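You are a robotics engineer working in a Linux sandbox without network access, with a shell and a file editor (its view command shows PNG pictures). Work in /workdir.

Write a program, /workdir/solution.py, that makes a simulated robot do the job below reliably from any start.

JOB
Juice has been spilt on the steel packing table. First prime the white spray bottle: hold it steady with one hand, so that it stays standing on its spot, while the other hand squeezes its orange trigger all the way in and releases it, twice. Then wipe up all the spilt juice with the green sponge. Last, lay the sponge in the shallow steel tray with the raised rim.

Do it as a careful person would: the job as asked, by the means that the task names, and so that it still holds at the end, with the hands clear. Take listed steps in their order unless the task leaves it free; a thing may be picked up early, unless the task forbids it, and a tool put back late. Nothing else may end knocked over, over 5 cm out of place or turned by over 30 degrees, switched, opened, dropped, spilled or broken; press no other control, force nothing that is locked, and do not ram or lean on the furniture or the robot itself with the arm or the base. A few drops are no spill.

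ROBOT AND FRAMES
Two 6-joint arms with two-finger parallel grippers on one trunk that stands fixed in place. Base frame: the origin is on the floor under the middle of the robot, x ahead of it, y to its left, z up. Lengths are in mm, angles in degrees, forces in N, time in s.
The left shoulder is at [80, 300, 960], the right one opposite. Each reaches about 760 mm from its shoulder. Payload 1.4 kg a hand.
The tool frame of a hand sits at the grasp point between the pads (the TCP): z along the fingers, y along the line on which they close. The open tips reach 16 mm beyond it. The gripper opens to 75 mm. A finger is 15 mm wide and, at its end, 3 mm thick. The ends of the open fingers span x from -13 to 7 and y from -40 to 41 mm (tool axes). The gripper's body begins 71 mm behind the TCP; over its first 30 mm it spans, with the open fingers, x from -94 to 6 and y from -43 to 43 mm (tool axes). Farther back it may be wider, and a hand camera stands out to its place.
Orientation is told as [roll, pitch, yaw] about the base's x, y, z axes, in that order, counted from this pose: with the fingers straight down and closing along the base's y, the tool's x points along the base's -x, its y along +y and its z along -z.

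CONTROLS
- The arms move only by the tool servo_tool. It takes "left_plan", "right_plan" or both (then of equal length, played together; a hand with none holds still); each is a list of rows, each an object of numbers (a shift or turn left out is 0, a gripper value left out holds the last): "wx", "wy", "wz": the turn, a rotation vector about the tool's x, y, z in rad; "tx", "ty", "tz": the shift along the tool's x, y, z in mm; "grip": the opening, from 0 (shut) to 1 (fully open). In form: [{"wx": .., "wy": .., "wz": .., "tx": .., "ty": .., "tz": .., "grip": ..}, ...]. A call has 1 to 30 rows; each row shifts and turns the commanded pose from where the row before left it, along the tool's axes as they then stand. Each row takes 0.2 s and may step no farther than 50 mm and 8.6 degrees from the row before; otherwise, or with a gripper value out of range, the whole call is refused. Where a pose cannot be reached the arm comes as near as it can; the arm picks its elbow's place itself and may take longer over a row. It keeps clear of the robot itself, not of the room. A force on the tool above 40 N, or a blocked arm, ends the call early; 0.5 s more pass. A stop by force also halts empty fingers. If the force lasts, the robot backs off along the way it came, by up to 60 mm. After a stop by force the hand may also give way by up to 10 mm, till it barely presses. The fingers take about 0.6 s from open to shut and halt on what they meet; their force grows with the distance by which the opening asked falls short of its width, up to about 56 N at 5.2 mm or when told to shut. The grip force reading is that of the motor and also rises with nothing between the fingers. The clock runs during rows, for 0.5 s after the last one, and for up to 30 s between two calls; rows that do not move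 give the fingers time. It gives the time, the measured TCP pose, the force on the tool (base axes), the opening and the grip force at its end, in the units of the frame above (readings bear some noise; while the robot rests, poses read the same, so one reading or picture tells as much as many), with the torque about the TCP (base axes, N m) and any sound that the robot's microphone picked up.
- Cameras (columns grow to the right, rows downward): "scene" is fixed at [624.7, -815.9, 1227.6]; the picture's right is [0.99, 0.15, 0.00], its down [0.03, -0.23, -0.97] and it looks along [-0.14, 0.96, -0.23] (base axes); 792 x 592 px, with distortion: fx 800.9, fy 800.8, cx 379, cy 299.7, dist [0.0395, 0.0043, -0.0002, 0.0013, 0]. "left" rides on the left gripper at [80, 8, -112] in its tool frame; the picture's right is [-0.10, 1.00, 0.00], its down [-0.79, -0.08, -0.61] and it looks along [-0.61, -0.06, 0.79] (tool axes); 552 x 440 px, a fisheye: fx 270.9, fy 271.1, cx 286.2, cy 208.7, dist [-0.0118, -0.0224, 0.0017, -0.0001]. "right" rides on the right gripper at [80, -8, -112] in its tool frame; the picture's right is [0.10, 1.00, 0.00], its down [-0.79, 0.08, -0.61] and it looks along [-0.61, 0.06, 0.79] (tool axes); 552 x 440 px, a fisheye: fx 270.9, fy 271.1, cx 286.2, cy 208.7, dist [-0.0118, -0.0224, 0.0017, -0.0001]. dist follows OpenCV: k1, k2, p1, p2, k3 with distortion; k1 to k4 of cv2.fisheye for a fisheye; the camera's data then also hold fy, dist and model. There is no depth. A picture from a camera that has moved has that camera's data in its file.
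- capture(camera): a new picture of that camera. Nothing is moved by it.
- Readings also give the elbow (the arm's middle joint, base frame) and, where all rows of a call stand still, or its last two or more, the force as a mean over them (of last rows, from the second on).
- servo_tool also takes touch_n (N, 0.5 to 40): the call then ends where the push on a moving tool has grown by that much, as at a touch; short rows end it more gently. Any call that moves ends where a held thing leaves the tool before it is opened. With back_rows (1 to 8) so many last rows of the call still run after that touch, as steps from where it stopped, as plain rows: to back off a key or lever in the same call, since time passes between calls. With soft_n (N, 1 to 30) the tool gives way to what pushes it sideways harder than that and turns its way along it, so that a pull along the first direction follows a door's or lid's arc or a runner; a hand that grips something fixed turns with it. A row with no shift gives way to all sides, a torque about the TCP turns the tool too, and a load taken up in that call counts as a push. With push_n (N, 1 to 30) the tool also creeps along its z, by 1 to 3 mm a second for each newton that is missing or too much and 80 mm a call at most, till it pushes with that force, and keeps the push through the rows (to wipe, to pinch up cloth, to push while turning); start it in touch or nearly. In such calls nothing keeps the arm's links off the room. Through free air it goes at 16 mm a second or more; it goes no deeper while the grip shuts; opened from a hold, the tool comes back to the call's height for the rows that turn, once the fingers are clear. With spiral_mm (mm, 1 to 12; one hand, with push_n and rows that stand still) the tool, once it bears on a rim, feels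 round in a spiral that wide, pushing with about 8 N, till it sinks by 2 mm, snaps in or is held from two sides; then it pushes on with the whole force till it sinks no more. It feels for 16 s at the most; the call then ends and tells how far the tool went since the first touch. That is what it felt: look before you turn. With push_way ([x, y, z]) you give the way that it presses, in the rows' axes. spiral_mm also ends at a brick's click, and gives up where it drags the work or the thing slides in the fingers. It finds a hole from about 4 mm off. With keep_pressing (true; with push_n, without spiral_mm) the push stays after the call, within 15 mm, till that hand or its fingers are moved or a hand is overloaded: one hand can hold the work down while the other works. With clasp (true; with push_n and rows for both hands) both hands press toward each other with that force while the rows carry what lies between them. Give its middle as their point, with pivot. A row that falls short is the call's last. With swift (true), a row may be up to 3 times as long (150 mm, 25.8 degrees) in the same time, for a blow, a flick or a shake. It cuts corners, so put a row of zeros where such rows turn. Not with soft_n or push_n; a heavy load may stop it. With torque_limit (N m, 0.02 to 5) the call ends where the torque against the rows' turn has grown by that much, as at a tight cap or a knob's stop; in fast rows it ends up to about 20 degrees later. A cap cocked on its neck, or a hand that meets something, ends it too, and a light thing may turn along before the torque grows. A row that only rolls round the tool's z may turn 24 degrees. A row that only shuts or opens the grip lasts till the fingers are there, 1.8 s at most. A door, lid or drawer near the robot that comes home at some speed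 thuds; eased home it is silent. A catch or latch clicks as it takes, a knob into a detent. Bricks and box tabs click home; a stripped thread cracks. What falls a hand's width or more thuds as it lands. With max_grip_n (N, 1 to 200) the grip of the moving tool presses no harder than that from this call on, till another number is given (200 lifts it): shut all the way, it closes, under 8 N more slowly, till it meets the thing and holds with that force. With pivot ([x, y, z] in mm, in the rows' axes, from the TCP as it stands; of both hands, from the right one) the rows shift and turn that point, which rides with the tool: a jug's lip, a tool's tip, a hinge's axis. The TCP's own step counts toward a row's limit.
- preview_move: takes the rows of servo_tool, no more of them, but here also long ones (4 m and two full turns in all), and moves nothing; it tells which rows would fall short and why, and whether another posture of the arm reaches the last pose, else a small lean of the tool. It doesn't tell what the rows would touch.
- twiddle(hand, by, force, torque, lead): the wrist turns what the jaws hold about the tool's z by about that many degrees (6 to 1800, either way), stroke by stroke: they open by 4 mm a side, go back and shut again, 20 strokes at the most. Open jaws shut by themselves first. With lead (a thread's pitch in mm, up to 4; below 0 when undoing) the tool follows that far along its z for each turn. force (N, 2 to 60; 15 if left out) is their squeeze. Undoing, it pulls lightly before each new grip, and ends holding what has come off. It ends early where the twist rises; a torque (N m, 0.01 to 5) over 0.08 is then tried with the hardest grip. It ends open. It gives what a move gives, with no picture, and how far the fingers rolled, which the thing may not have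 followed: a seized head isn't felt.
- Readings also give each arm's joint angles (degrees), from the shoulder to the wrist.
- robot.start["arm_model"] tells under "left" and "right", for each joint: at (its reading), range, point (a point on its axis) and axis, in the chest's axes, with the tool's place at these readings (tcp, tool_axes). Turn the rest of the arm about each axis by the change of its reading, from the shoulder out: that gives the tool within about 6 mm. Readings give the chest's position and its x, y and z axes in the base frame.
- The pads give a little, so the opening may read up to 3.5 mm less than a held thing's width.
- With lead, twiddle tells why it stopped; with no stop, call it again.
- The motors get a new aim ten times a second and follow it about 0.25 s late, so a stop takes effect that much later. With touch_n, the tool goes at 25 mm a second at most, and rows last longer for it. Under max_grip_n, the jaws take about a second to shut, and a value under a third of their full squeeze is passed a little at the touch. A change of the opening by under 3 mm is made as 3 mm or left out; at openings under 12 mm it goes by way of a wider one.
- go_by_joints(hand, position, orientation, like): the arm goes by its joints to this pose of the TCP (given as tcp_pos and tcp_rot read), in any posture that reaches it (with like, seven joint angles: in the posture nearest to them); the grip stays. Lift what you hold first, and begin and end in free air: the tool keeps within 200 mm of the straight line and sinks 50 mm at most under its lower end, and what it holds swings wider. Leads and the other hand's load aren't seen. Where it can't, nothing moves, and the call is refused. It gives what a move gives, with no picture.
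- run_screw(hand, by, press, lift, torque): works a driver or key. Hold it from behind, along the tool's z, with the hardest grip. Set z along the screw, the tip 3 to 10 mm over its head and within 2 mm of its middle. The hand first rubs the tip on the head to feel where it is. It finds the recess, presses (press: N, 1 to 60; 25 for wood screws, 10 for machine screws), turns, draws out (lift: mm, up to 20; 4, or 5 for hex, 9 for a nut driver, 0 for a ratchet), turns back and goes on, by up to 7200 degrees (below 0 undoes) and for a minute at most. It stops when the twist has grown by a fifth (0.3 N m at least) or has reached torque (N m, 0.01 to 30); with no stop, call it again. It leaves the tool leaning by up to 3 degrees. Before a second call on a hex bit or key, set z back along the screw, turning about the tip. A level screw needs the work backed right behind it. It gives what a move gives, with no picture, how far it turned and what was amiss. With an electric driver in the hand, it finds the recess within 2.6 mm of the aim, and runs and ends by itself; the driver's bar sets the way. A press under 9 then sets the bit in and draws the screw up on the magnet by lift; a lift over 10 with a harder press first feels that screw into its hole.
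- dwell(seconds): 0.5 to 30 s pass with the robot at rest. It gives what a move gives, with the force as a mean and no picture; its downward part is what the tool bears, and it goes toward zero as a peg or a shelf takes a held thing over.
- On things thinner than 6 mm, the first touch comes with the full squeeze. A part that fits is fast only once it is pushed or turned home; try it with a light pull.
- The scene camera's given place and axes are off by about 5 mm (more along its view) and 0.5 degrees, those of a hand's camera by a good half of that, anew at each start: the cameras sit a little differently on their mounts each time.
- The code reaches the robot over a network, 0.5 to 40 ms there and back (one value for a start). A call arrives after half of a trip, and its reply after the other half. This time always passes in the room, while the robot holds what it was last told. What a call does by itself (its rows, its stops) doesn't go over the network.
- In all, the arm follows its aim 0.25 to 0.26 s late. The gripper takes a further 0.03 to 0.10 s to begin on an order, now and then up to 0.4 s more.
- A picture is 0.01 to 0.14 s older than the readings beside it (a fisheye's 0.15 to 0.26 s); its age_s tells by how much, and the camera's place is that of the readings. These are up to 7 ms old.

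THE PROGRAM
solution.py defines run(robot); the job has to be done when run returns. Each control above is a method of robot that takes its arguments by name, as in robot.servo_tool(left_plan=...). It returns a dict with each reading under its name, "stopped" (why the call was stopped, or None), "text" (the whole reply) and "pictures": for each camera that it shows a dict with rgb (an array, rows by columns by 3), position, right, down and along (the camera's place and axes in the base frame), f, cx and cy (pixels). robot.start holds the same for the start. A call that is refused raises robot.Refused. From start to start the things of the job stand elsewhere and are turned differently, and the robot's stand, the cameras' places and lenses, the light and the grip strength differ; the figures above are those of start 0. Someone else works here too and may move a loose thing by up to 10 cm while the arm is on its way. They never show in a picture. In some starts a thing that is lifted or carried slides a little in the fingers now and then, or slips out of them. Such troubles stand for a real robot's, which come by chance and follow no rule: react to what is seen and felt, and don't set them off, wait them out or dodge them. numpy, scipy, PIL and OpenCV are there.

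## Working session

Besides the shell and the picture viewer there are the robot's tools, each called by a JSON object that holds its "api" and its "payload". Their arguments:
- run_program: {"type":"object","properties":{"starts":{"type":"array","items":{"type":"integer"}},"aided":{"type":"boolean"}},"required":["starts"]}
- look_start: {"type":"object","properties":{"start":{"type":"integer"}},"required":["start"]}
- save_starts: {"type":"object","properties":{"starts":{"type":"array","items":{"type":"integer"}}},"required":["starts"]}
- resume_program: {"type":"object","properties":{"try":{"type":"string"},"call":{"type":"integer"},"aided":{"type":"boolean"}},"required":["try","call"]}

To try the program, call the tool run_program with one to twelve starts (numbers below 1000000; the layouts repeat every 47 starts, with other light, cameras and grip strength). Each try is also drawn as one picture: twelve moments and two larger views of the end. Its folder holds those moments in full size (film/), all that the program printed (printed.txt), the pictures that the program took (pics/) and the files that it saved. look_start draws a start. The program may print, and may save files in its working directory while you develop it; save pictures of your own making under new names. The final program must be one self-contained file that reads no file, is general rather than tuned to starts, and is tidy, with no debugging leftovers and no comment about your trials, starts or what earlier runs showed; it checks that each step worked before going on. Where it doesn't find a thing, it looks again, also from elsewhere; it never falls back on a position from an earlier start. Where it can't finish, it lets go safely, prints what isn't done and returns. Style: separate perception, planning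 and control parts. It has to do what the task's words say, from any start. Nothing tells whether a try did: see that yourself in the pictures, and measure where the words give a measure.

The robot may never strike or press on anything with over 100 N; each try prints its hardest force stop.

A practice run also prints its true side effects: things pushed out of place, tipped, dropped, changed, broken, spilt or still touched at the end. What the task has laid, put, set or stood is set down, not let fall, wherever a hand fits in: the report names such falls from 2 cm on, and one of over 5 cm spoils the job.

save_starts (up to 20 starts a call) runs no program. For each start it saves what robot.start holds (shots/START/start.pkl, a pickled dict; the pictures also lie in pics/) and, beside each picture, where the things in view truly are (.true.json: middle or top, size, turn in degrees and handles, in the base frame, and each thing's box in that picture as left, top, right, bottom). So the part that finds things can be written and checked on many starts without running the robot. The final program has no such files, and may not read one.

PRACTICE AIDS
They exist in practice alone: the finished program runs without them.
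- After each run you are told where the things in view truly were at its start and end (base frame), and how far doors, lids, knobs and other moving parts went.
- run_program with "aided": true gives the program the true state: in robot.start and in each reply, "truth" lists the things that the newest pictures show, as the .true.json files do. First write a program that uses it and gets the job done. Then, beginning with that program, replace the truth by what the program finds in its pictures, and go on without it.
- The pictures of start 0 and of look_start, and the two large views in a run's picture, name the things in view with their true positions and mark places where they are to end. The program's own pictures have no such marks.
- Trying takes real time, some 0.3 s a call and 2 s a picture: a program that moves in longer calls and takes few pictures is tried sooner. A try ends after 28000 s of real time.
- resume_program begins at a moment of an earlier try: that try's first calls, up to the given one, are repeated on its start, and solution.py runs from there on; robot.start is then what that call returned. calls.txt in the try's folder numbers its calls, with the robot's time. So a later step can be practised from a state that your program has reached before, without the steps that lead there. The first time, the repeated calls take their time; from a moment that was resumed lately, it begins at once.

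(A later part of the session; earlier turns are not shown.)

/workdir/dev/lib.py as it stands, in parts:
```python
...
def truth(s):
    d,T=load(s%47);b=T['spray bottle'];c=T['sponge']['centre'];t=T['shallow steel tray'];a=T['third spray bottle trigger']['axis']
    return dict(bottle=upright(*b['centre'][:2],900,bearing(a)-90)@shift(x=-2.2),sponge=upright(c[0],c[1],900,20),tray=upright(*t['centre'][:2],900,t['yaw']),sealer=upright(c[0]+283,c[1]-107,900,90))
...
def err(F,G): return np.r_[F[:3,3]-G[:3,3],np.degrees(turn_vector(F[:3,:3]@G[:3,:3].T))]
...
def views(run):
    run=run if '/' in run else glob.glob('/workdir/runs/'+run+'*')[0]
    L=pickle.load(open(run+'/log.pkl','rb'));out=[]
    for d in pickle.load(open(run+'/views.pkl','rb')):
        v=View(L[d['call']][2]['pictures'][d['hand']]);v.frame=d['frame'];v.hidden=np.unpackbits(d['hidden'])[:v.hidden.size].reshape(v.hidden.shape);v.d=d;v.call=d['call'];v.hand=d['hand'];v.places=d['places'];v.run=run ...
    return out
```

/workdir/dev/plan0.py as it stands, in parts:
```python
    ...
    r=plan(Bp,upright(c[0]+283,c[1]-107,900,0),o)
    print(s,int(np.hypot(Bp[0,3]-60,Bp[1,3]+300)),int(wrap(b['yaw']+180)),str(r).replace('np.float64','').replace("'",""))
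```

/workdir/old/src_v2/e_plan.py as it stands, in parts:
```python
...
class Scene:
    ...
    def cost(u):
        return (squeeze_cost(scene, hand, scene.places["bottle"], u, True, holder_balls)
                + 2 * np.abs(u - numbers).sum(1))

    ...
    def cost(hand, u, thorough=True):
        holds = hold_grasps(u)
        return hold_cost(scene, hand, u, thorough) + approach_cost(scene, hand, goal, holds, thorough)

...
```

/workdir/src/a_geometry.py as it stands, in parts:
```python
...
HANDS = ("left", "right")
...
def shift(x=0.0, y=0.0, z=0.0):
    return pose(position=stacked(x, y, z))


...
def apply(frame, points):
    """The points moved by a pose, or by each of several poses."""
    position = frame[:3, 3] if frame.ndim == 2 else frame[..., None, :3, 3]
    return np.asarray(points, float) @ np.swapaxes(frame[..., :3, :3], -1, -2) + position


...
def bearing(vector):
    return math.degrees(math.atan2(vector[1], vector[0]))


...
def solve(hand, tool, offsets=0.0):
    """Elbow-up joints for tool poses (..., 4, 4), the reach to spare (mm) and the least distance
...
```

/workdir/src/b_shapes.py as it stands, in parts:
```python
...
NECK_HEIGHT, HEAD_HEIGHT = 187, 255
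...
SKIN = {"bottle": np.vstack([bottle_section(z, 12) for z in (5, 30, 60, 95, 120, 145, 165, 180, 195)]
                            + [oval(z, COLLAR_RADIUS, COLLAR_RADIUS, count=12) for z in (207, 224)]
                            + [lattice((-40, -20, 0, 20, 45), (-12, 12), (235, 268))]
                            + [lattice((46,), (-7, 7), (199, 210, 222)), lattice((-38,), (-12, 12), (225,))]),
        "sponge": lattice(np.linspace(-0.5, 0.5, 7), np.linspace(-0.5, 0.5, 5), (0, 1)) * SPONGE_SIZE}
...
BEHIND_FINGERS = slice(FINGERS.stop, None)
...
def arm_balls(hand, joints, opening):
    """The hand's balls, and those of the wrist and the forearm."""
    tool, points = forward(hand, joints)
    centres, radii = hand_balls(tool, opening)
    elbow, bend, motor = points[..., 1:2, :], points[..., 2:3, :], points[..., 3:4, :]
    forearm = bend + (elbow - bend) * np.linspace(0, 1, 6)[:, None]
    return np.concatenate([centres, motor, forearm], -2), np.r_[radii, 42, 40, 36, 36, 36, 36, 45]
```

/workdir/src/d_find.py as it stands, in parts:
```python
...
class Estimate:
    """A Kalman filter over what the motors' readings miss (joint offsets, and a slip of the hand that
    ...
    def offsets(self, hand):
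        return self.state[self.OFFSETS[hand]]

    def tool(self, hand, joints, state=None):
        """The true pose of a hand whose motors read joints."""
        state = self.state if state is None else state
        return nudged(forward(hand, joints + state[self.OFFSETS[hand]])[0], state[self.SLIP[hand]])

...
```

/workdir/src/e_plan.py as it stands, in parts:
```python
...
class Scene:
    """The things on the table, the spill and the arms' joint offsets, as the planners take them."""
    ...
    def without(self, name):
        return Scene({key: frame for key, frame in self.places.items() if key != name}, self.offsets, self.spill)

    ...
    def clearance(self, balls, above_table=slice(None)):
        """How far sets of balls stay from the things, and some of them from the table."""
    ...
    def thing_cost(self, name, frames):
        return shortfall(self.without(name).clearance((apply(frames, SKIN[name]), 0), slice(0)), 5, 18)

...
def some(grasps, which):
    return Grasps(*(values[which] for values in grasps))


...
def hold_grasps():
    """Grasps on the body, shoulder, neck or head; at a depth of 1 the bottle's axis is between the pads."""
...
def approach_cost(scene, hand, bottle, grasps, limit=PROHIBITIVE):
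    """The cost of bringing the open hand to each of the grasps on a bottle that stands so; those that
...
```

View /workdir/runs/026_start324/film.png

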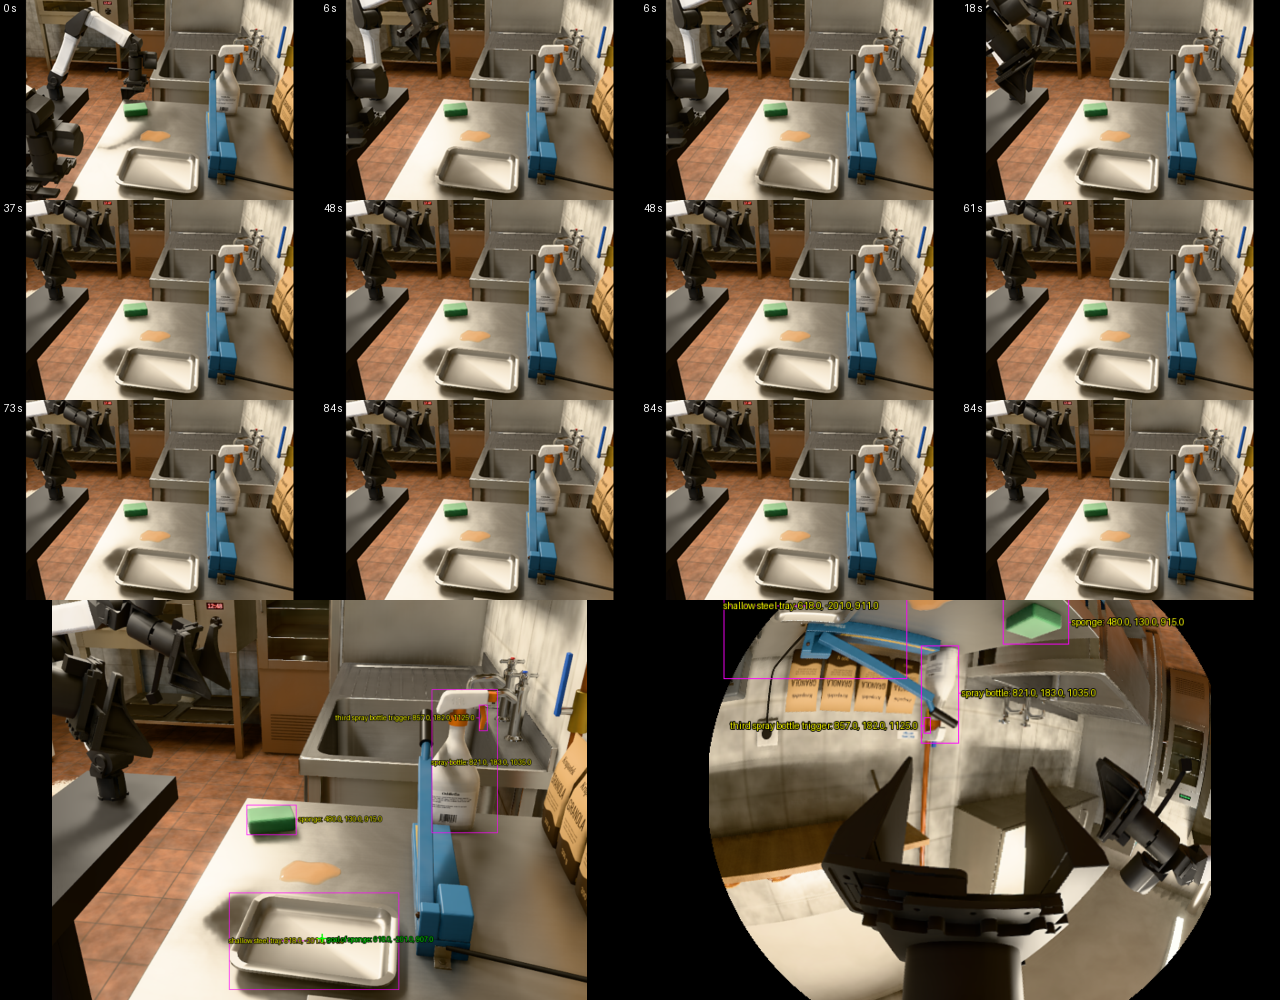

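```bash
cd /workdir && export OMP_NUM_THREADS=1 OPENBLAS_NUM_THREADS=1; grep -n "def offsets" -A6 src/d_find.py; sed -n 1,140p src/d_find.py
```

```text
225:    def offsets(self, hand):
226-        return self.state[self.OFFSETS[hand]]
227-
228-    def tool(self, hand, joints, state=None):
229-        """The true pose of a hand whose motors read joints."""
230-        state = self.state if state is None else state
231-        return nudged(forward(hand, joints + state[self.OFFSETS[hand]])[0], state[self.SLIP[hand]])


# ----- finding the things anywhere on the table -----

def table_grid(step, height=0.0):
    """Points (rows along y, columns along x) that cover the part of the table within reach."""
    x, y = np.meshgrid(np.arange(*WORK_X, step), np.arange(*WORK_Y, step))
    return np.dstack([x, y, np.full(x.shape, TABLE_Z + height)])


def colour_at(view, colour, points):
    """How much of a colour the picture has at points in space; nan where it does not show them."""
    pixels = view.project(points)
    return np.where(view.shows(pixels), sample(view.colours[colour], pixels), np.nan)


def peaks(score, apart, least, count):
    """Row and column of the highest local maxima of a map."""
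    found = np.argwhere((score == ndimage.maximum_filter(score, 2 * apart + 1)) & (score > least))
    return [tuple(cell) for cell in found[np.argsort(-score[tuple(found.T)])[:count]]]


def rough_poses(view, parts, spot, yaws, shifts):
    """For each yaw, the shift from spot at which the outline best divides the colours: (merit, pose)."""
    colours = np.array([part.colour for part in parts])
    margin = 2.5 * np.linalg.norm(spot + shifts - view.eye, axis=1)[:, None, None] / view.focal[0]
    result = []
    for yaw in yaws:
        frame = upright(*spot, yaw)
        points, outward, owner = outline(parts, apply(inverse(frame), view.eye), 6.0)
        merit = 0
        for colour in np.unique(colours[owner]):
            own = colours[owner] == colour
            inner, outer = (colour_at(view, colour, apply(frame, points[own] + side * outward[own]) + shifts[:, None])
                            for side in (-margin, margin))
            merit += np.nan_to_num(np.clip((inner - outer) / 0.2, -0.3, 1), nan=0.3).sum(1) / math.sqrt(own.sum())
        result.append((merit.max(), shift(*shifts[merit.argmax()]) @ frame))
    return result


def refined(view, parts, rough, count, screens):
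    """The fits that start from the best rough poses."""
    starts = [frame for _, frame in sorted(rough, key=lambda entry: -entry[0])[:count]]
    return [fit(view, parts, frame, doubt_about(view, frame), screens=screens) for frame in starts]


def fit_near(view, parts, guess, screens):
    """The fit of a shape that is within a centimetre or so of the guess."""
    colours = np.array([part.colour for part in parts])
    points, outward, owner = outline(parts, apply(inverse(guess), view.eye), 4.0)
    points, outward = apply(guess, points), outward @ guess[:3, :3].T
    sight = points.mean(0) - view.eye
    margin = max(1.3, 1.5 * np.linalg.norm(sight) / view.focal[0])
    across, steps = unit(np.cross(sight, UP)), np.arange(-14, 15, 2)
    shifts = lattice(steps, steps, np.arange(-12, 13, 4)) @ np.array([across, unit(np.cross(across, sight)), unit(sight)])
    inner, outer = (view.project((points + side * outward)[:, None] + shifts) for side in (-margin, margin))
    merit = np.where(view.shows(outer), np.minimum(contrast(view, colours[owner], inner, outer) / 0.2, 1), 0.4)
    start = shift(*shifts[np.argmax(merit.mean(0) - (shifts ** 2).sum(1) / 60 ** 2)]) @ guess
    doubt = doubt_about(view, start, (4, 4, 0, 0, 0, 5), (4, 0.25))
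    first = np.clip(4 * view.focal[0] / np.linalg.norm(sight), 4, 9)
    return fit(view, parts, start, doubt, np.geomspace(first, 2, 7).round(), screens)


def bottle_rating(sighting):
    return math.sqrt(sighting.share(WHITE_PARTS, 70) * sighting.share(ORANGE_PARTS, 18))


def search_bottle(view, screens):
    """Looks for the bearings of an orange collar on a white neck, then along them for the whole outline."""
    angles = np.radians(bearing(view.frame[:3, 2]) + np.arange(-70, 70, 0.25))
    sights = np.column_stack([np.cos(angles), np.sin(angles), 0 * angles])
    ranges = np.geomspace(110, 800, 70)
    foot = np.r_[view.eye[:2], TABLE_Z]
    grid, across = foot + ranges[:, None, None] * sights, np.cross(sights, UP)

    def orange(side, height):
        return np.nan_to_num(np.clip(colour_at(view, "orange", grid + side * across + height * UP), 0, 0.7))

    collar = np.max([orange(-7, height) + orange(7, height) for height in (211, 220, 229)], 0) / 2
    beside = np.minimum(orange(-26, 216), orange(26, 216))
    below = np.mean([orange(0, height) for height in (190, 160, 125)], 0)
    rough = []
    for index, in peaks(ndimage.gaussian_filter(collar - 0.5 * beside - below, 2.0).max(0), 12, 0.08, 5):
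        shifts = lattice(ranges - 350, (-5, 0, 5), (-4, 4)) @ np.array([sights[index], across[index], UP])
        rough += rough_poses(view, BOTTLE, foot + 350 * sights[index], range(0, 360, 20), shifts)
    return refined(view, BOTTLE, rough, 10, screens)


def search_by_colour(parts, height, yaws, span, view, screens):
    """Looks for a shape round the largest patches of its colour at that height above the table."""
    grid = table_grid(5.0, height)
    patch = ndimage.gaussian_filter((colour_at(view, parts[0].colour, grid) > 0.2).astype(float), 6.0)
    steps = np.arange(-span, span + 1, 6)
    rough = [entry for cell in peaks(patch, 16, 0.2, 2)
             for entry in rough_poses(view, parts, grid[cell] - height * UP, yaws, lattice(steps, steps, (0,)))]
    return refined(view, parts, rough, 3, screens)


def tilted_fits(view, parts, level, screens):
    """The fits of a shape that looks as if it lay at level, but is raised and tilted."""
    sight = level[:3, 3] - view.eye
    raised = shift(*sight / sight[2] * 0.6 * TRAY_SIZE[2]) @ level
    starts = raised @ pose(turn(0.25 * np.array([(1, 0, 0), (-1, 0, 0), (0, 1, 0), (0, -1, 0)])))
    return [fit(view, parts, start, doubt_about(view, start, (20, 20, 4, 10, 10, 15)), screens=screens)
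            for start in starts]


Shape = namedtuple("Shape", "parts search rating")
SHAPES = {
    "bottle": Shape(BOTTLE, search_bottle, bottle_rating),
    "sponge": Shape(SPONGE, partial(search_by_colour, SPONGE, 20, range(0, 180, 15), 12),
                    lambda sighting: sighting.share(least=50) ** 2),
    "sealer": Shape(SEALER, partial(search_by_colour, SEALER, 40, range(0, 360, 90), 150),
                    lambda sighting: 1.1 * sighting.share(least=120)),
}


def tray_support(view, frame):
    """How well the picture's edges run all round the rim and the foot of the wall of a tray at frame,
    and not over its smooth floor."""
    outward = TRAY_RIM_OUTWARD @ frame[:3, :3].T

    def edges(first, last, depth):
        points = apply(frame, TRAY_RIM) - depth * UP + np.arange(first, last + 1, 2)[:, None, None, None] * outward
        across, along = (colour_at(view, "light", points + 1.5 * way) - colour_at(view, "light", points - 1.5 * way)
                         for way in (outward, np.cross(outward, UP)))
        agreement = (across ** 2 - along ** 2) / (across ** 2 + along ** 2 + 0.025 ** 2)
        return np.nan_to_num(agreement, nan=0.05).mean((0, 2))

    wall = (2 * edges(-9, 7, 0) + edges(-20, -10, 16)) / 3
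    return np.sqrt(np.maximum(wall, 0)).mean() ** 2 - 0.5 * edges(-48, -34, 19)[1::2].mean()


def tray_guesses(view):
    """The poses of the tray at which its rim lies best along the picture's edges."""
    step = 2.0
    grid = table_grid(step, TRAY_SIZE[2])
    along_y, along_x = np.nan_to_num(np.gradient(colour_at(view, "light", grid)))
    grain = (along_x + 1j * along_y) ** 2
    grain /= np.abs(grain) + 0.012 ** 2
```

View /tmp/v.png

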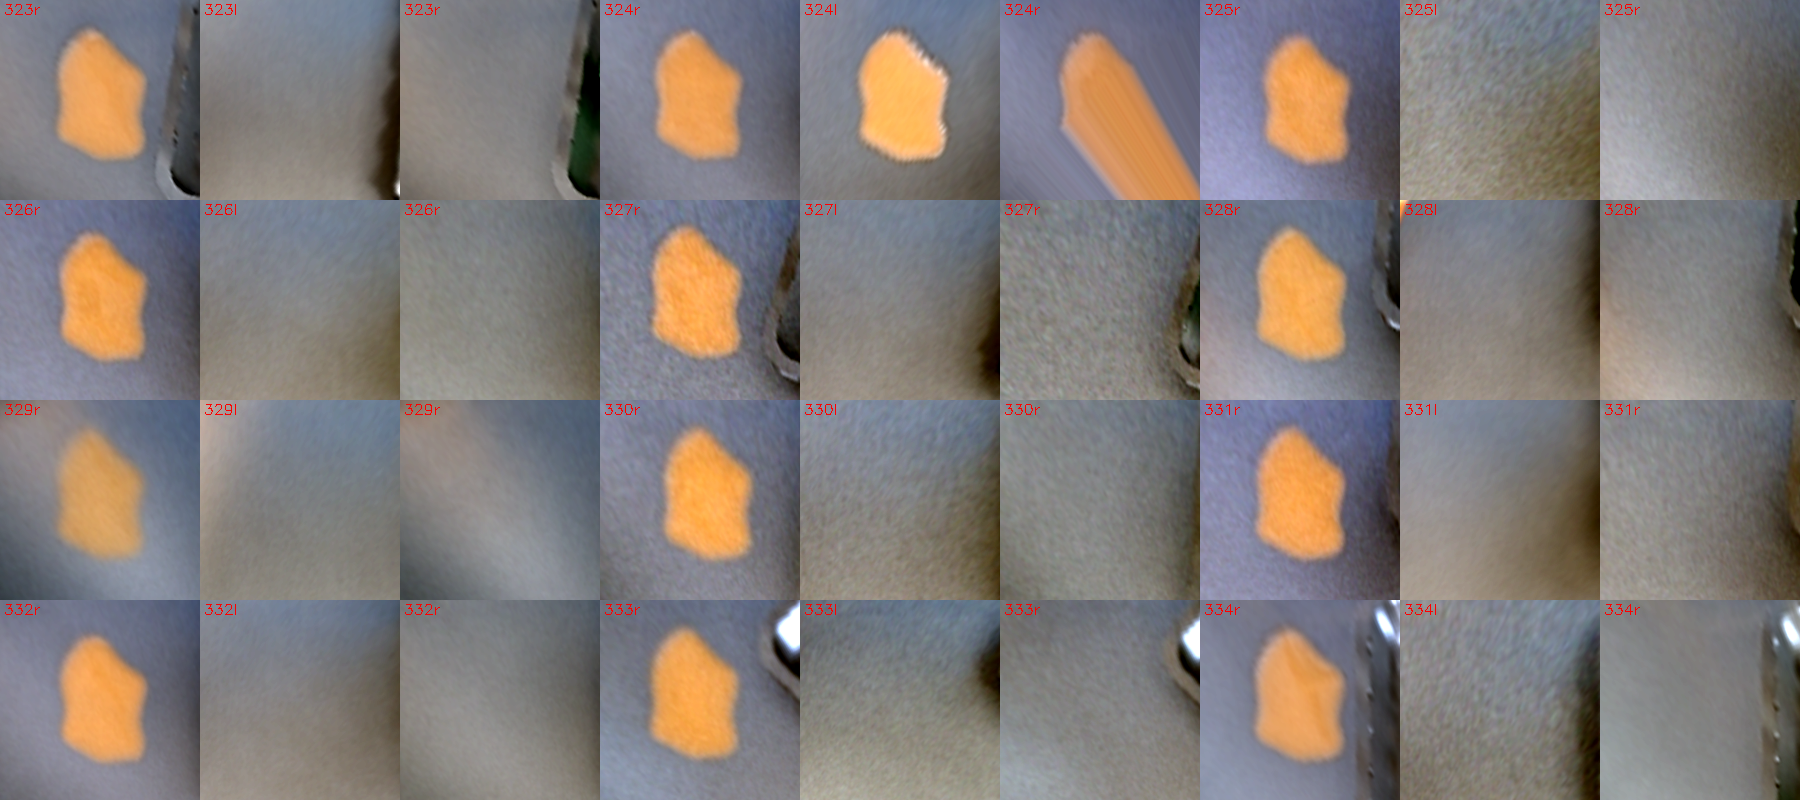

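```bash
cd /workdir && sed -n 140,412p src/d_find.py
```

```text
    grain /= np.abs(grain) + 0.012 ** 2
    guesses = []
    for yaw in range(0, 180, 4):
        spin = np.exp(1j * math.radians(yaw))
        points, outward = (line.reshape(-1, 3) @ (spin, 1j * spin, 0) for line in (TRAY_RIM, TRAY_RIM_OUTWARD))
        pattern = np.zeros((141, 141), complex)
        for out in range(-8, 7, 2):
            cells = (points + out * outward) / step + (70.5 + 70.5j)
            np.add.at(pattern, (cells.imag.astype(int), cells.real.astype(int)), outward ** 2 / 8 / len(points))
        match = sum(cv2.filter2D(np.float32(half(grain)), -1, np.float32(half(pattern))) for half in (np.real, np.imag))
        guesses += [upright(*grid[cell][:2], TABLE_Z, yaw) for cell in peaks(match, 5, 0.1, 4)]
    return guesses


def climb(merit, frame):
    """The upright pose near frame where merit is highest."""
    steps = np.vstack([np.zeros(3), np.eye(3), -np.eye(3)])
    for x, y, yaw in (size * steps.T for size in (4, 4, 4, 2, 2, 1)):
        frame = max(frame @ upright(x, y, 0, yaw / 2), key=merit)
    return frame


def search_tray(views):
    """The likeliest pose of the tray and its support; the picture that shows it best counts the most."""
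    def merit(frame):
        return np.linalg.norm([max(tray_support(view, frame), 0) for view in views])

    guesses = [frame for view in views for frame in sorted(tray_guesses(view), key=partial(tray_support, view))[-3:]]
    frame = max((climb(merit, guess) for guess in guesses), key=merit, default=pose())
    return frame, max(tray_support(view, frame) for view in views)


def search_spill(view):
    """The points of the largest orange patch that has bare steel all round it."""
    grid = table_grid(2.0)
    orange, light = colour_at(view, "orange", grid), colour_at(view, "light", grid)
    patches = ndimage.label(orange > 0.28)[0]
    sizes = np.bincount(patches.ravel())[1:]
    for label in np.argsort(-sizes)[:(sizes > 100).sum()] + 1:
        patch = patches == label
        away = ndimage.distance_transform_edt(~patch)
        ring = (away > 3) & (away < 8)
        steel = (np.abs(orange[ring]) < 0.22) & (np.abs(light[ring] - np.median(light[patch]) + 0.25) < 0.45)
        if steel.mean() > 0.85 and 0.33 < np.median(orange[patch]) < 0.7:
            return grid[patch]
    return np.zeros((0, 3))


def juice_near(view, spill, screens):
    """The points on or near the spill where the picture shows juice, and which of the spill's it shows.
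    Drops and smears are told by being yellower than the steel round them."""
    covered = view.hidden.copy()
    for part, frame in screens:
        cv2.fillConvexPoly(covered, cv2.convexHull(view.project(apply(frame, part.corners)).astype(np.int32)), 1)
    covered = cv2.dilate(covered, np.ones((11, 11), np.uint8))
    grid = table_grid(2.0)
    shown, shown_spill = (sample(covered, view.project(points), cv2.INTER_NEAREST, 1) == 0 for points in (grid, spill))
    orange, yellow = (sample(view.colours[colour], view.project(grid)) for colour in ("orange", "yellow"))
    rise = ndimage.gaussian_filter(yellow, 0.7) - ndimage.median_filter(yellow, 17)
    points = grid[shown & ((orange > 0.33) | (rise > 0.036))]
    return points[cKDTree(spill).query(points)[0] < 12], shown_spill


# ----- keeping track of the arms and the things -----

class Estimate:
    """A Kalman filter over what the motors' readings miss (joint offsets, and a slip of the hand that
    changes with posture) and over the places of the things (x, y, yaw)."""

    OFFSETS = {"left": slice(0, 6), "right": slice(6, 12)}
    SLIP = {"left": slice(12, 18), "right": slice(18, 24)}
    PLACE = {"bottle": slice(24, 27), "sponge": slice(27, 30), "sealer": slice(30, 33), "tray": slice(33, 36)}
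    SLIP_SPREAD = np.repeat([3.5, math.radians(0.4)], 3)

    def __init__(self):
        self.state, self.covariance = np.zeros(36), np.eye(36)
        self.known, self.last_look, self.leans = set(), {}, {}
        for hand in HANDS:
            rest = solve(hand, pose(FINGERS_DOWN, (310, SIDE[hand] * TURRET_Y, 900)))[0]
            drift = slope(lambda offsets: forward(hand, rest + offsets)[0][:3, 3], np.zeros(6))
            information = np.diag(np.radians([1.5, 8, 2, 8, 6, 3]) ** -2.0) + drift.T @ drift / 4.0 ** 2
            self.state[self.OFFSETS[hand]] = np.radians([0, 0.5, 0.5, 0, 0, 0])
            self.covariance[self.OFFSETS[hand], self.OFFSETS[hand]] = np.linalg.inv(information)
            self.covariance[self.SLIP[hand], self.SLIP[hand]] = np.diag(self.SLIP_SPREAD ** 2)

    def offsets(self, hand):
        return self.state[self.OFFSETS[hand]]

    def tool(self, hand, joints, state=None):
        """The true pose of a hand whose motors read joints."""
        state = self.state if state is None else state
        return nudged(forward(hand, joints + state[self.OFFSETS[hand]])[0], state[self.SLIP[hand]])

    def reading(self, hand, tool):
        """The joints that the motors read when the hand truly is at tool."""
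        return solve(hand, nudged(tool, -self.state[self.SLIP[hand]]))[0] - self.offsets(hand)

    def place(self, name, state=None):
        x, y, yaw = (self.state if state is None else state)[self.PLACE[name]]
        return upright(x, y, TABLE_Z, yaw) @ self.leans.get(name, np.eye(4))

    def move(self, name, frame, spread):
        """Takes a thing to have been moved to frame, give or take spread (mm and degrees)."""
        own = self.PLACE[name]
        self.state[own] = *frame[:2, 3], bearing(frame[:3, 0])
        self.covariance[own, own] += np.square(spread) * np.eye(3)
        self.leans.pop(name, None)

    def put(self, name, frame, tilted=False):
        """Forgets where a thing was, and takes it to be near frame: flat on the table, unless tilted."""
        self.covariance[self.PLACE[name], :] = self.covariance[:, self.PLACE[name]] = 0
        self.move(name, frame, (50.0, 50.0, 30.0))
        self.known.add(name)
        if tilted:
            self.leans[name] = inverse(self.place(name)) @ frame

    def update(self, misfit, noise, gate=math.inf):
        """Takes in that misfit(state) is zero, unless that is more than gate deviations from what is known."""
        value, rate = misfit(self.state), slope(misfit, self.state)
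        weight = np.linalg.inv(rate @ self.covariance @ rate.T + noise)
        if value @ weight @ value > gate ** 2:
            return False
        gain = self.covariance @ rate.T @ weight
        self.state -= gain @ value
        self.covariance -= gain @ rate @ self.covariance
        self.covariance = (self.covariance + self.covariance.T) / 2
        return True

    def orient(self, hand, joints, view):
        """Takes in the straight edges of a new picture."""
        slip = self.SLIP[hand]
        kept = math.exp(-np.linalg.norm(joints - self.last_look.get(hand, joints)))
        self.state[slip] *= kept
        self.covariance[slip, :] *= kept
        self.covariance[:, slip] *= kept
        self.covariance[slip, slip] += np.diag((1.02 - kept ** 2) * self.SLIP_SPREAD ** 2)
        self.last_look[hand] = joints
        rate = slope(lambda state: difference(view.camera(state), view.frame)[3:], self.state)
        doubt = np.degrees(np.sqrt(np.diag(rate @ self.covariance @ rate.T)))
        vector, information = square_up(view, np.clip(1.5 * doubt, 0.7, 4.0))
        noise = np.linalg.inv(information + np.eye(3)) + math.radians(0.15) ** 2 * np.eye(3)
        self.update(lambda state: difference(view.camera(state), view.frame)[3:] - vector, noise, 6.0)
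        view.frame = view.camera()

    def observe(self, name, view, sighting):
        """Takes in a sighting of a thing; tells whether the thing stood where it was thought to."""
        seen = inverse(view.frame) @ sighting.frame
        if name == "sponge" and gap(self.place(name), sighting.frame)[1] > 90:
            seen = seen @ upright(0, 0, 0, 180)
        sight = np.r_[0.01 * (sighting.frame[:3, 3] - view.eye), 0, 0, 0]
        noise = 4 * sighting.covariance + np.outer(sight, sight) + np.diag([0.3, 0.3, 0.3, 0.003, 0.003, 0.01]) ** 2

        def misfit(state):
            return difference(self.place(name, state), view.camera(state) @ seen)

        stayed = name in self.known and self.update(misfit, noise, 5.0)
        if not stayed:
            self.put(name, view.frame @ seen)
            self.update(misfit, noise)
        view.frame = view.camera()
        return stayed


class Eyes:
    """Takes pictures with the hands' cameras and feeds what they show to the estimate."""

    FAIR, GOOD = 0.48, 0.58

    def __init__(self, arms):
        self.arms, self.estimate = arms, arms.estimate
        self.mounts = {hand: [] for hand in HANDS}
        self.spill = np.zeros((0, 3))

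    def look(self, hand):
        arms, joints = self.arms, self.arms.joints(hand)
        picture = arms.robot.capture(camera=hand)["pictures"][hand]
        if len(self.mounts[hand]) < 3 and arms.opening(hand) > FULL_OPENING - 1:
            self.mounts[hand].append(camera_mount(picture, arms.read_pose(hand)))
        view = View(picture)
        given = (inverse(arms.read_pose(hand)) @ view.frame, 0.4)
        mount = max(self.mounts[hand] + [given], key=lambda entry: entry[1])[0]
        view.camera = lambda state=None: self.estimate.tool(hand, joints, state) @ mount
        view.frame = view.camera()
        for arm in HANDS:
            centres, radii = arms.balls(arm)
            view.hide(centres, radii + (3 if arm == hand else 8))
        self.estimate.orient(hand, joints, view)
        return view

    def screens(self, name):
        """The parts, with their poses, of all that may hide a thing."""
        return [(part, self.estimate.place(other)) for other in sorted(self.estimate.known - {name})
                for part in (TRAY if other == "tray" else SHAPES[other].parts)]

    def table(self):
        """The hull of the spill and of all that stands on the table, which reaches at least that far."""
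        feet = [apply(frame, part.corners) for part, frame in self.screens("spill") if part.corners[:, 2].min() < 5]
        return ConvexHull(np.vstack(feet + [self.spill])[:, :2])

    def juice(self, views):
        """The points where the pictures show juice, and those of the spill that they do not show."""
        wet, shown = zip(*(juice_near(view, self.spill, self.screens("spill")) for view in views))
        LOG("inspect", [len(j) for j in wet], [round(s.mean(), 2) for s in shown], (~np.any(shown, 0)).sum())
        return np.vstack(wet), self.spill[~np.any(shown, 0)]

    def track(self, name, view):
        """Looks for a thing where it is thought to be; tells whether it is there."""
        shape, guess = SHAPES[name], self.estimate.place(name)
        sighting = fit_near(view, shape.parts, guess, self.screens(name))
        LOG("track", name, round(sighting.share(least=50), 2), sighting.shown.sum(), difference(sighting.frame, guess) * [1, 1, 1, 57, 57, 57])
        return sighting.share(least=50) > self.FAIR and self.estimate.observe(name, view, sighting)

    def refresh(self, name, views):
        """Looks for a thing where it is thought to be, else anywhere; tells whether it was seen."""
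        stayed = [self.track(name, view) for view in views if name in self.estimate.known]
        return any(stayed) or self.find(name, views)

    def find(self, name, views):
        """Looks for a thing anywhere in the pictures; tells whether it was found."""
        for view in views:
            view.frame = view.camera()
        special = {"tray": self.find_tray, "spill": self.find_spill, "sponge": self.find_sponge}
        return special[name](views) if name in special else self.find_shape(name, views)

    def find_tray(self, views, least=0.3):
        frame, support = search_tray(views)
        LOG("tray", support, frame[:2, 3], bearing(frame[:3, 0]), "least", least)
        if support > least:
            self.estimate.put("tray", frame)
        return support > least

    def tray_has_moved(self, view):
        """Tells whether a picture shows the tray clearly better elsewhere than where it was."""
        expected, support = self.estimate.place("tray"), partial(tray_support, view)
        self.find_tray([view], max(support(climb(support, expected)) + 0.07, 0.24))
        return gap(expected, self.estimate.place("tray"))[0] > 15

    def find_sponge(self, views):
        """Looks for the sponge lying flat, else lying tilted, as it would on the tray's rim."""
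        if self.find_shape("sponge", views):
            return True
        shape, screens = SHAPES["sponge"], self.screens("sponge")
        fits = [sighting for view in views for level in shape.search(view, screens)
                for sighting in tilted_fits(view, SPONGE, level.frame, screens) if shape.rating(sighting) > self.GOOD]
        LOG("tilted", [round(shape.rating(f), 2) for f in fits])
        if fits:
            self.estimate.put("sponge", max(fits, key=shape.rating).frame, tilted=True)
        return bool(fits)

    def find_spill(self, views):
        for points in sorted(map(search_spill, views), key=len, reverse=True):
            if len(points) and all(np.mean(colour_at(view, "orange", points) < 0.2) < 0.4 for view in views):
                self.spill = points
                LOG("spill", len(points), points.min(0), points.max(0))
                return True
        return False

    def find_shape(self, name, views):
        shape, screens = SHAPES[name], self.screens(name)
        choices = []
        for view in views:
            for found in sorted(shape.search(view, screens), key=shape.rating)[-4:]:
                sightings = [found if other is view else
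                             fit(other, shape.parts, found.frame,
                                 9 * found.covariance + doubt_about(other, found.frame, (2, 2, 0, 0, 0, 3)), screens=screens)
                             for other in views]
                choices.append(sorted(zip(map(shape.rating, sightings), views, sightings), key=lambda entry: -entry[0]))
        best = max(choices, key=lambda choice: sum(entry[0] for entry in choice), default=[])
        good = [entry for entry in best if entry[0] > self.GOOD]
        LOG("find", name, [round(entry[0], 2) for entry in best])
        for _, view, sighting in good:
            self.estimate.observe(name, view, sighting)
        return bool(good)
```

```bash
cd /workdir/dev && export OMP_NUM_THREADS=1 OPENBLAS_NUM_THREADS=1; cat > t40.py <<'E'
from lib import *
def desc(T): z=T[:3,2];return 'az%d dip%d r%d z%d'%(round(bearing(z)),round(-np.degrees(np.arcsin(z[2]))),round(np.degrees(abs(np.arcsin(T[2,1])))),T[2,3])
def scene_of(v): return Scene(v.places,{h:v.d['state'][Estimate.OFFSETS[h]] for h in HANDS},v.d['spill'])
if __name__=='__main__':
  for run,s,idx in (('026_start324',324,(4,-1)),('026_start330',330,(4,6))):
    V=views(run);G=truth(s)
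    for i in idx:
        sc=scene_of(V[i]);print(run,i,{n:err(sc.places[n],G[n])[[0,1,5]] for n in('bottle','sealer')},np.degrees(sc.offsets['left']))
        for name,S in(('est',sc),('true',Scene(G,sc.offsets,sc.spill))):
            start=S.places['bottle']
            pool=some(hold_grasps(), hold_grasps().tool[:, 2, 3] > NECK_HEIGHT - 8)
            c=approach_cost(S,'left',start,pool);o=np.argsort(c)[:5]
            print(name,'thing',S.thing_cost('bottle',start[None]),S.without('bottle').clearance((apply(start[None], SKIN['bottle']), 0), slice(0)))
            for k in o:
                T=start@pool.tool[k];q,sp,room=solve('left',T,S.offsets['left'])
                print('  ',desc(T),round(c[k],1),round(pool.cost[k],1),'spare',round(sp),round(room),[S.without('bottle').clearance(arm_balls('left',solve('left',T@shift(z=-b))[0],w),BEHIND_FINGERS).round() for w in (75,46) for b in(0,30,85)])
E
python3 t40.py | sed 's/np.float64//g'
```

```text
026_start324 4 {'bottle': array([ 4.4,  2.8, -0.7]), 'sealer': array([-1.1, -1.6, -0. ])} [-1.2  0.9  0.3  0.5 -3.8 -1.3]
est thing [0.2] [14.4]
   az-11 dip-12 r0 z1085 111.0 0.7 spare 3 25 [(-11.0), (-7.0), (17.0), (-11.0), (-7.0), (19.0)]
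   az-1 dip-12 r0 z1085 112.0 0.7 spare 2 21 [(-13.0), (-9.0), (9.0), (-13.0), (-7.0), (13.0)]
   az-21 dip-12 r0 z1085 112.4 1.5 spare 3 23 [(-9.0), (-5.0), (27.0), (-11.0), (-6.0), (27.0)]
   az-11 dip-12 r0 z1085 112.8 0.3 spare 0 13 [(-11.0), (-7.0), (15.0), (-12.0), (-7.0), (17.0)]
   az-21 dip-24 r0 z1083 113.1 1.9 spare 2 22 [(-9.0), (-2.0), (-2.0), (-9.0), (1.0), (-2.0)]
true thing [1.1] [10.2]
   az-11 dip-12 r0 z1153 6.7 4.1 spare 7 30 [(18.0), (29.0), (35.0), (18.0), (19.0), (34.0)]
   az-21 dip-12 r0 z1085 111.5 0.7 spare 3 23 [(-9.0), (-5.0), (26.0), (-11.0), (-7.0), (26.0)]
   az-1 dip-12 r0 z1085 111.6 0.3 spare 2 21 [(-13.0), (-8.0), (9.0), (-13.0), (-7.0), (13.0)]
   az-11 dip-12 r0 z1085 112.2 0.1 spare 1 17 [(-11.0), (-7.0), (14.0), (-11.0), (-7.0), (17.0)]
   az-1 dip-24 r0 z1151 112.5 1.2 spare 2 21 [(-1.0), (14.0), (20.0), (-1.0), (4.0), (12.0)]
026_start324 -1 {'bottle': array([ 3.7,  2. , -0.5]), 'sealer': array([-0.5, -1.6,  0. ])} [-1.2  0.9  0.3  0.5 -3.9 -1.3]
est thing [0.4] [13.4]
   az-11 dip-12 r0 z1085 110.7 0.7 spare 4 26 [(-11.0), (-7.0), (17.0), (-11.0), (-7.0), (19.0)]
   az-1 dip-12 r0 z1085 111.7 0.7 spare 2 22 [(-13.0), (-8.0), (10.0), (-13.0), (-7.0), (14.0)]
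   az-21 dip-12 r0 z1085 112.0 1.5 spare 3 24 [(-9.0), (-5.0), (27.0), (-10.0), (-5.0), (27.0)]
   az-11 dip-12 r0 z1085 112.4 0.3 spare 1 17 [(-11.0), (-7.0), (15.0), (-11.0), (-7.0), (17.0)]
   az-21 dip-24 r0 z1083 112.6 1.9 spare 3 23 [(-9.0), (-3.0), (-2.0), (-9.0), (1.0), (-2.0)]
true thing [1.1] [10.2]
   az-11 dip-12 r0 z1153 6.7 4.1 spare 7 30 [(18.0), (29.0), (35.0), (18.0), (19.0), (34.0)]
   az-21 dip-12 r0 z1085 111.5 0.7 spare 3 23 [(-9.0), (-5.0), (26.0), (-11.0), (-7.0), (26.0)]
   az-1 dip-12 r0 z1085 111.6 0.3 spare 2 21 [(-13.0), (-8.0), (9.0), (-13.0), (-7.0), (13.0)]
   az-11 dip-12 r0 z1085 112.2 0.1 spare 1 17 [(-11.0), (-7.0), (14.0), (-11.0), (-7.0), (17.0)]
   az-1 dip-24 r0 z1151 112.5 1.2 spare 2 21 [(-1.0), (14.0), (20.0), (-1.0), (4.0), (12.0)]
026_start330 4 {'bottle': array([11.8, -7.2, -7.8]), 'sealer': array([ 4.9, -4.6,  0. ])} [ 0.8 -0.6  1.5 -1.8  0.7 -0.3]
est thing [0.1] [15.8]
   az-10 dip-12 r0 z1085 111.6 1.5 spare 4 24 [(-11.0), (-7.0), (26.0), (-11.0), (-5.0), (28.0)]
   az-10 dip-12 r0 z1085 112.5 1.1 spare 2 20 [(-11.0), (-7.0), (24.0), (-11.0), (-6.0), (27.0)]
   az0 dip-12 r0 z1085 112.5 1.5 spare 2 21 [(-12.0), (-7.0), (18.0), (-11.0), (-7.0), (22.0)]
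   az-10 dip-24 r0 z1083 112.7 2.5 spare 4 24 [(-11.0), (-1.0), (-2.0), (-10.0), (4.0), (-2.0)]
   az0 dip-12 r0 z1085 113.3 1.1 spare 0 15 [(-13.0), (-7.0), (16.0), (-11.0), (-7.0), (21.0)]
true thing [0.8] [11.2]
   az-2 dip-12 r0 z1153 5.6 4.1 spare 9 32 [(20.0), (23.0), (35.0), (16.0), (18.0), (35.0)]
   az-2 dip-12 r0 z1153 6.8 3.4 spare 5 26 [(17.0), (22.0), (35.0), (14.0), (17.0), (31.0)]
   az-2 dip-24 r0 z1151 6.8 4.2 spare 19 41 [(9.0), (13.0), (26.0), (6.0), (8.0), (24.0)]
   az-12 dip-12 r0 z1153 11.8 10.4 spare 10 33 [(20.0), (22.0), (35.0), (14.0), (16.0), (35.0)]
   az-12 dip-24 r0 z1151 12.2 10.5 spare 20 42 [(12.0), (14.0), (31.0), (6.0), (8.0), (27.0)]
026_start330 6 {'bottle': array([ 7. , -5.7, -3.8]), 'sealer': array([ 4.4, -3.8,  0. ])} [ 0.6 -0.5  1.4 -1.6  0.6 -0.4]
est thing [0.5] [12.6]
   az-16 dip-24 r0 z1151 13.5 10.5 spare 11 34 [(11.0), (13.0), (29.0), (5.0), (7.0), (26.0)]
   az4 dip-12 r0 z1085 111.9 1.1 spare 3 22 [(-13.0), (-7.0), (16.0), (-12.0), (-7.0), (20.0)]
   az-6 dip-12 r0 z1085 112.3 0.3 spare 1 17 [(-11.0), (-7.0), (20.0), (-11.0), (-7.0), (23.0)]
   az-16 dip-12 r0 z1085 112.3 0.7 spare 1 19 [(-11.0), (-5.0), (29.0), (-11.0), (-3.0), (31.0)]
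   az4 dip-24 r0 z1151 112.4 1.5 spare 2 22 [(1.0), (9.0), (17.0), (1.0), (6.0), (14.0)]
true thing [0.8] [11.2]
   az-2 dip-12 r0 z1153 5.6 4.1 spare 9 32 [(20.0), (23.0), (35.0), (16.0), (18.0), (35.0)]
   az-2 dip-12 r0 z1153 6.8 3.4 spare 5 26 [(17.0), (22.0), (35.0), (14.0), (17.0), (31.0)]
   az-2 dip-24 r0 z1151 6.8 4.2 spare 19 41 [(9.0), (13.0), (26.0), (6.0), (8.0), (24.0)]
   az-12 dip-12 r0 z1153 11.8 10.4 spare 10 33 [(20.0), (22.0), (35.0), (14.0), (16.0), (35.0)]
   az-12 dip-24 r0 z1151 12.2 10.5 spare 20 42 [(12.0), (14.0), (31.0), (6.0), (8.0), (27.0)]
```

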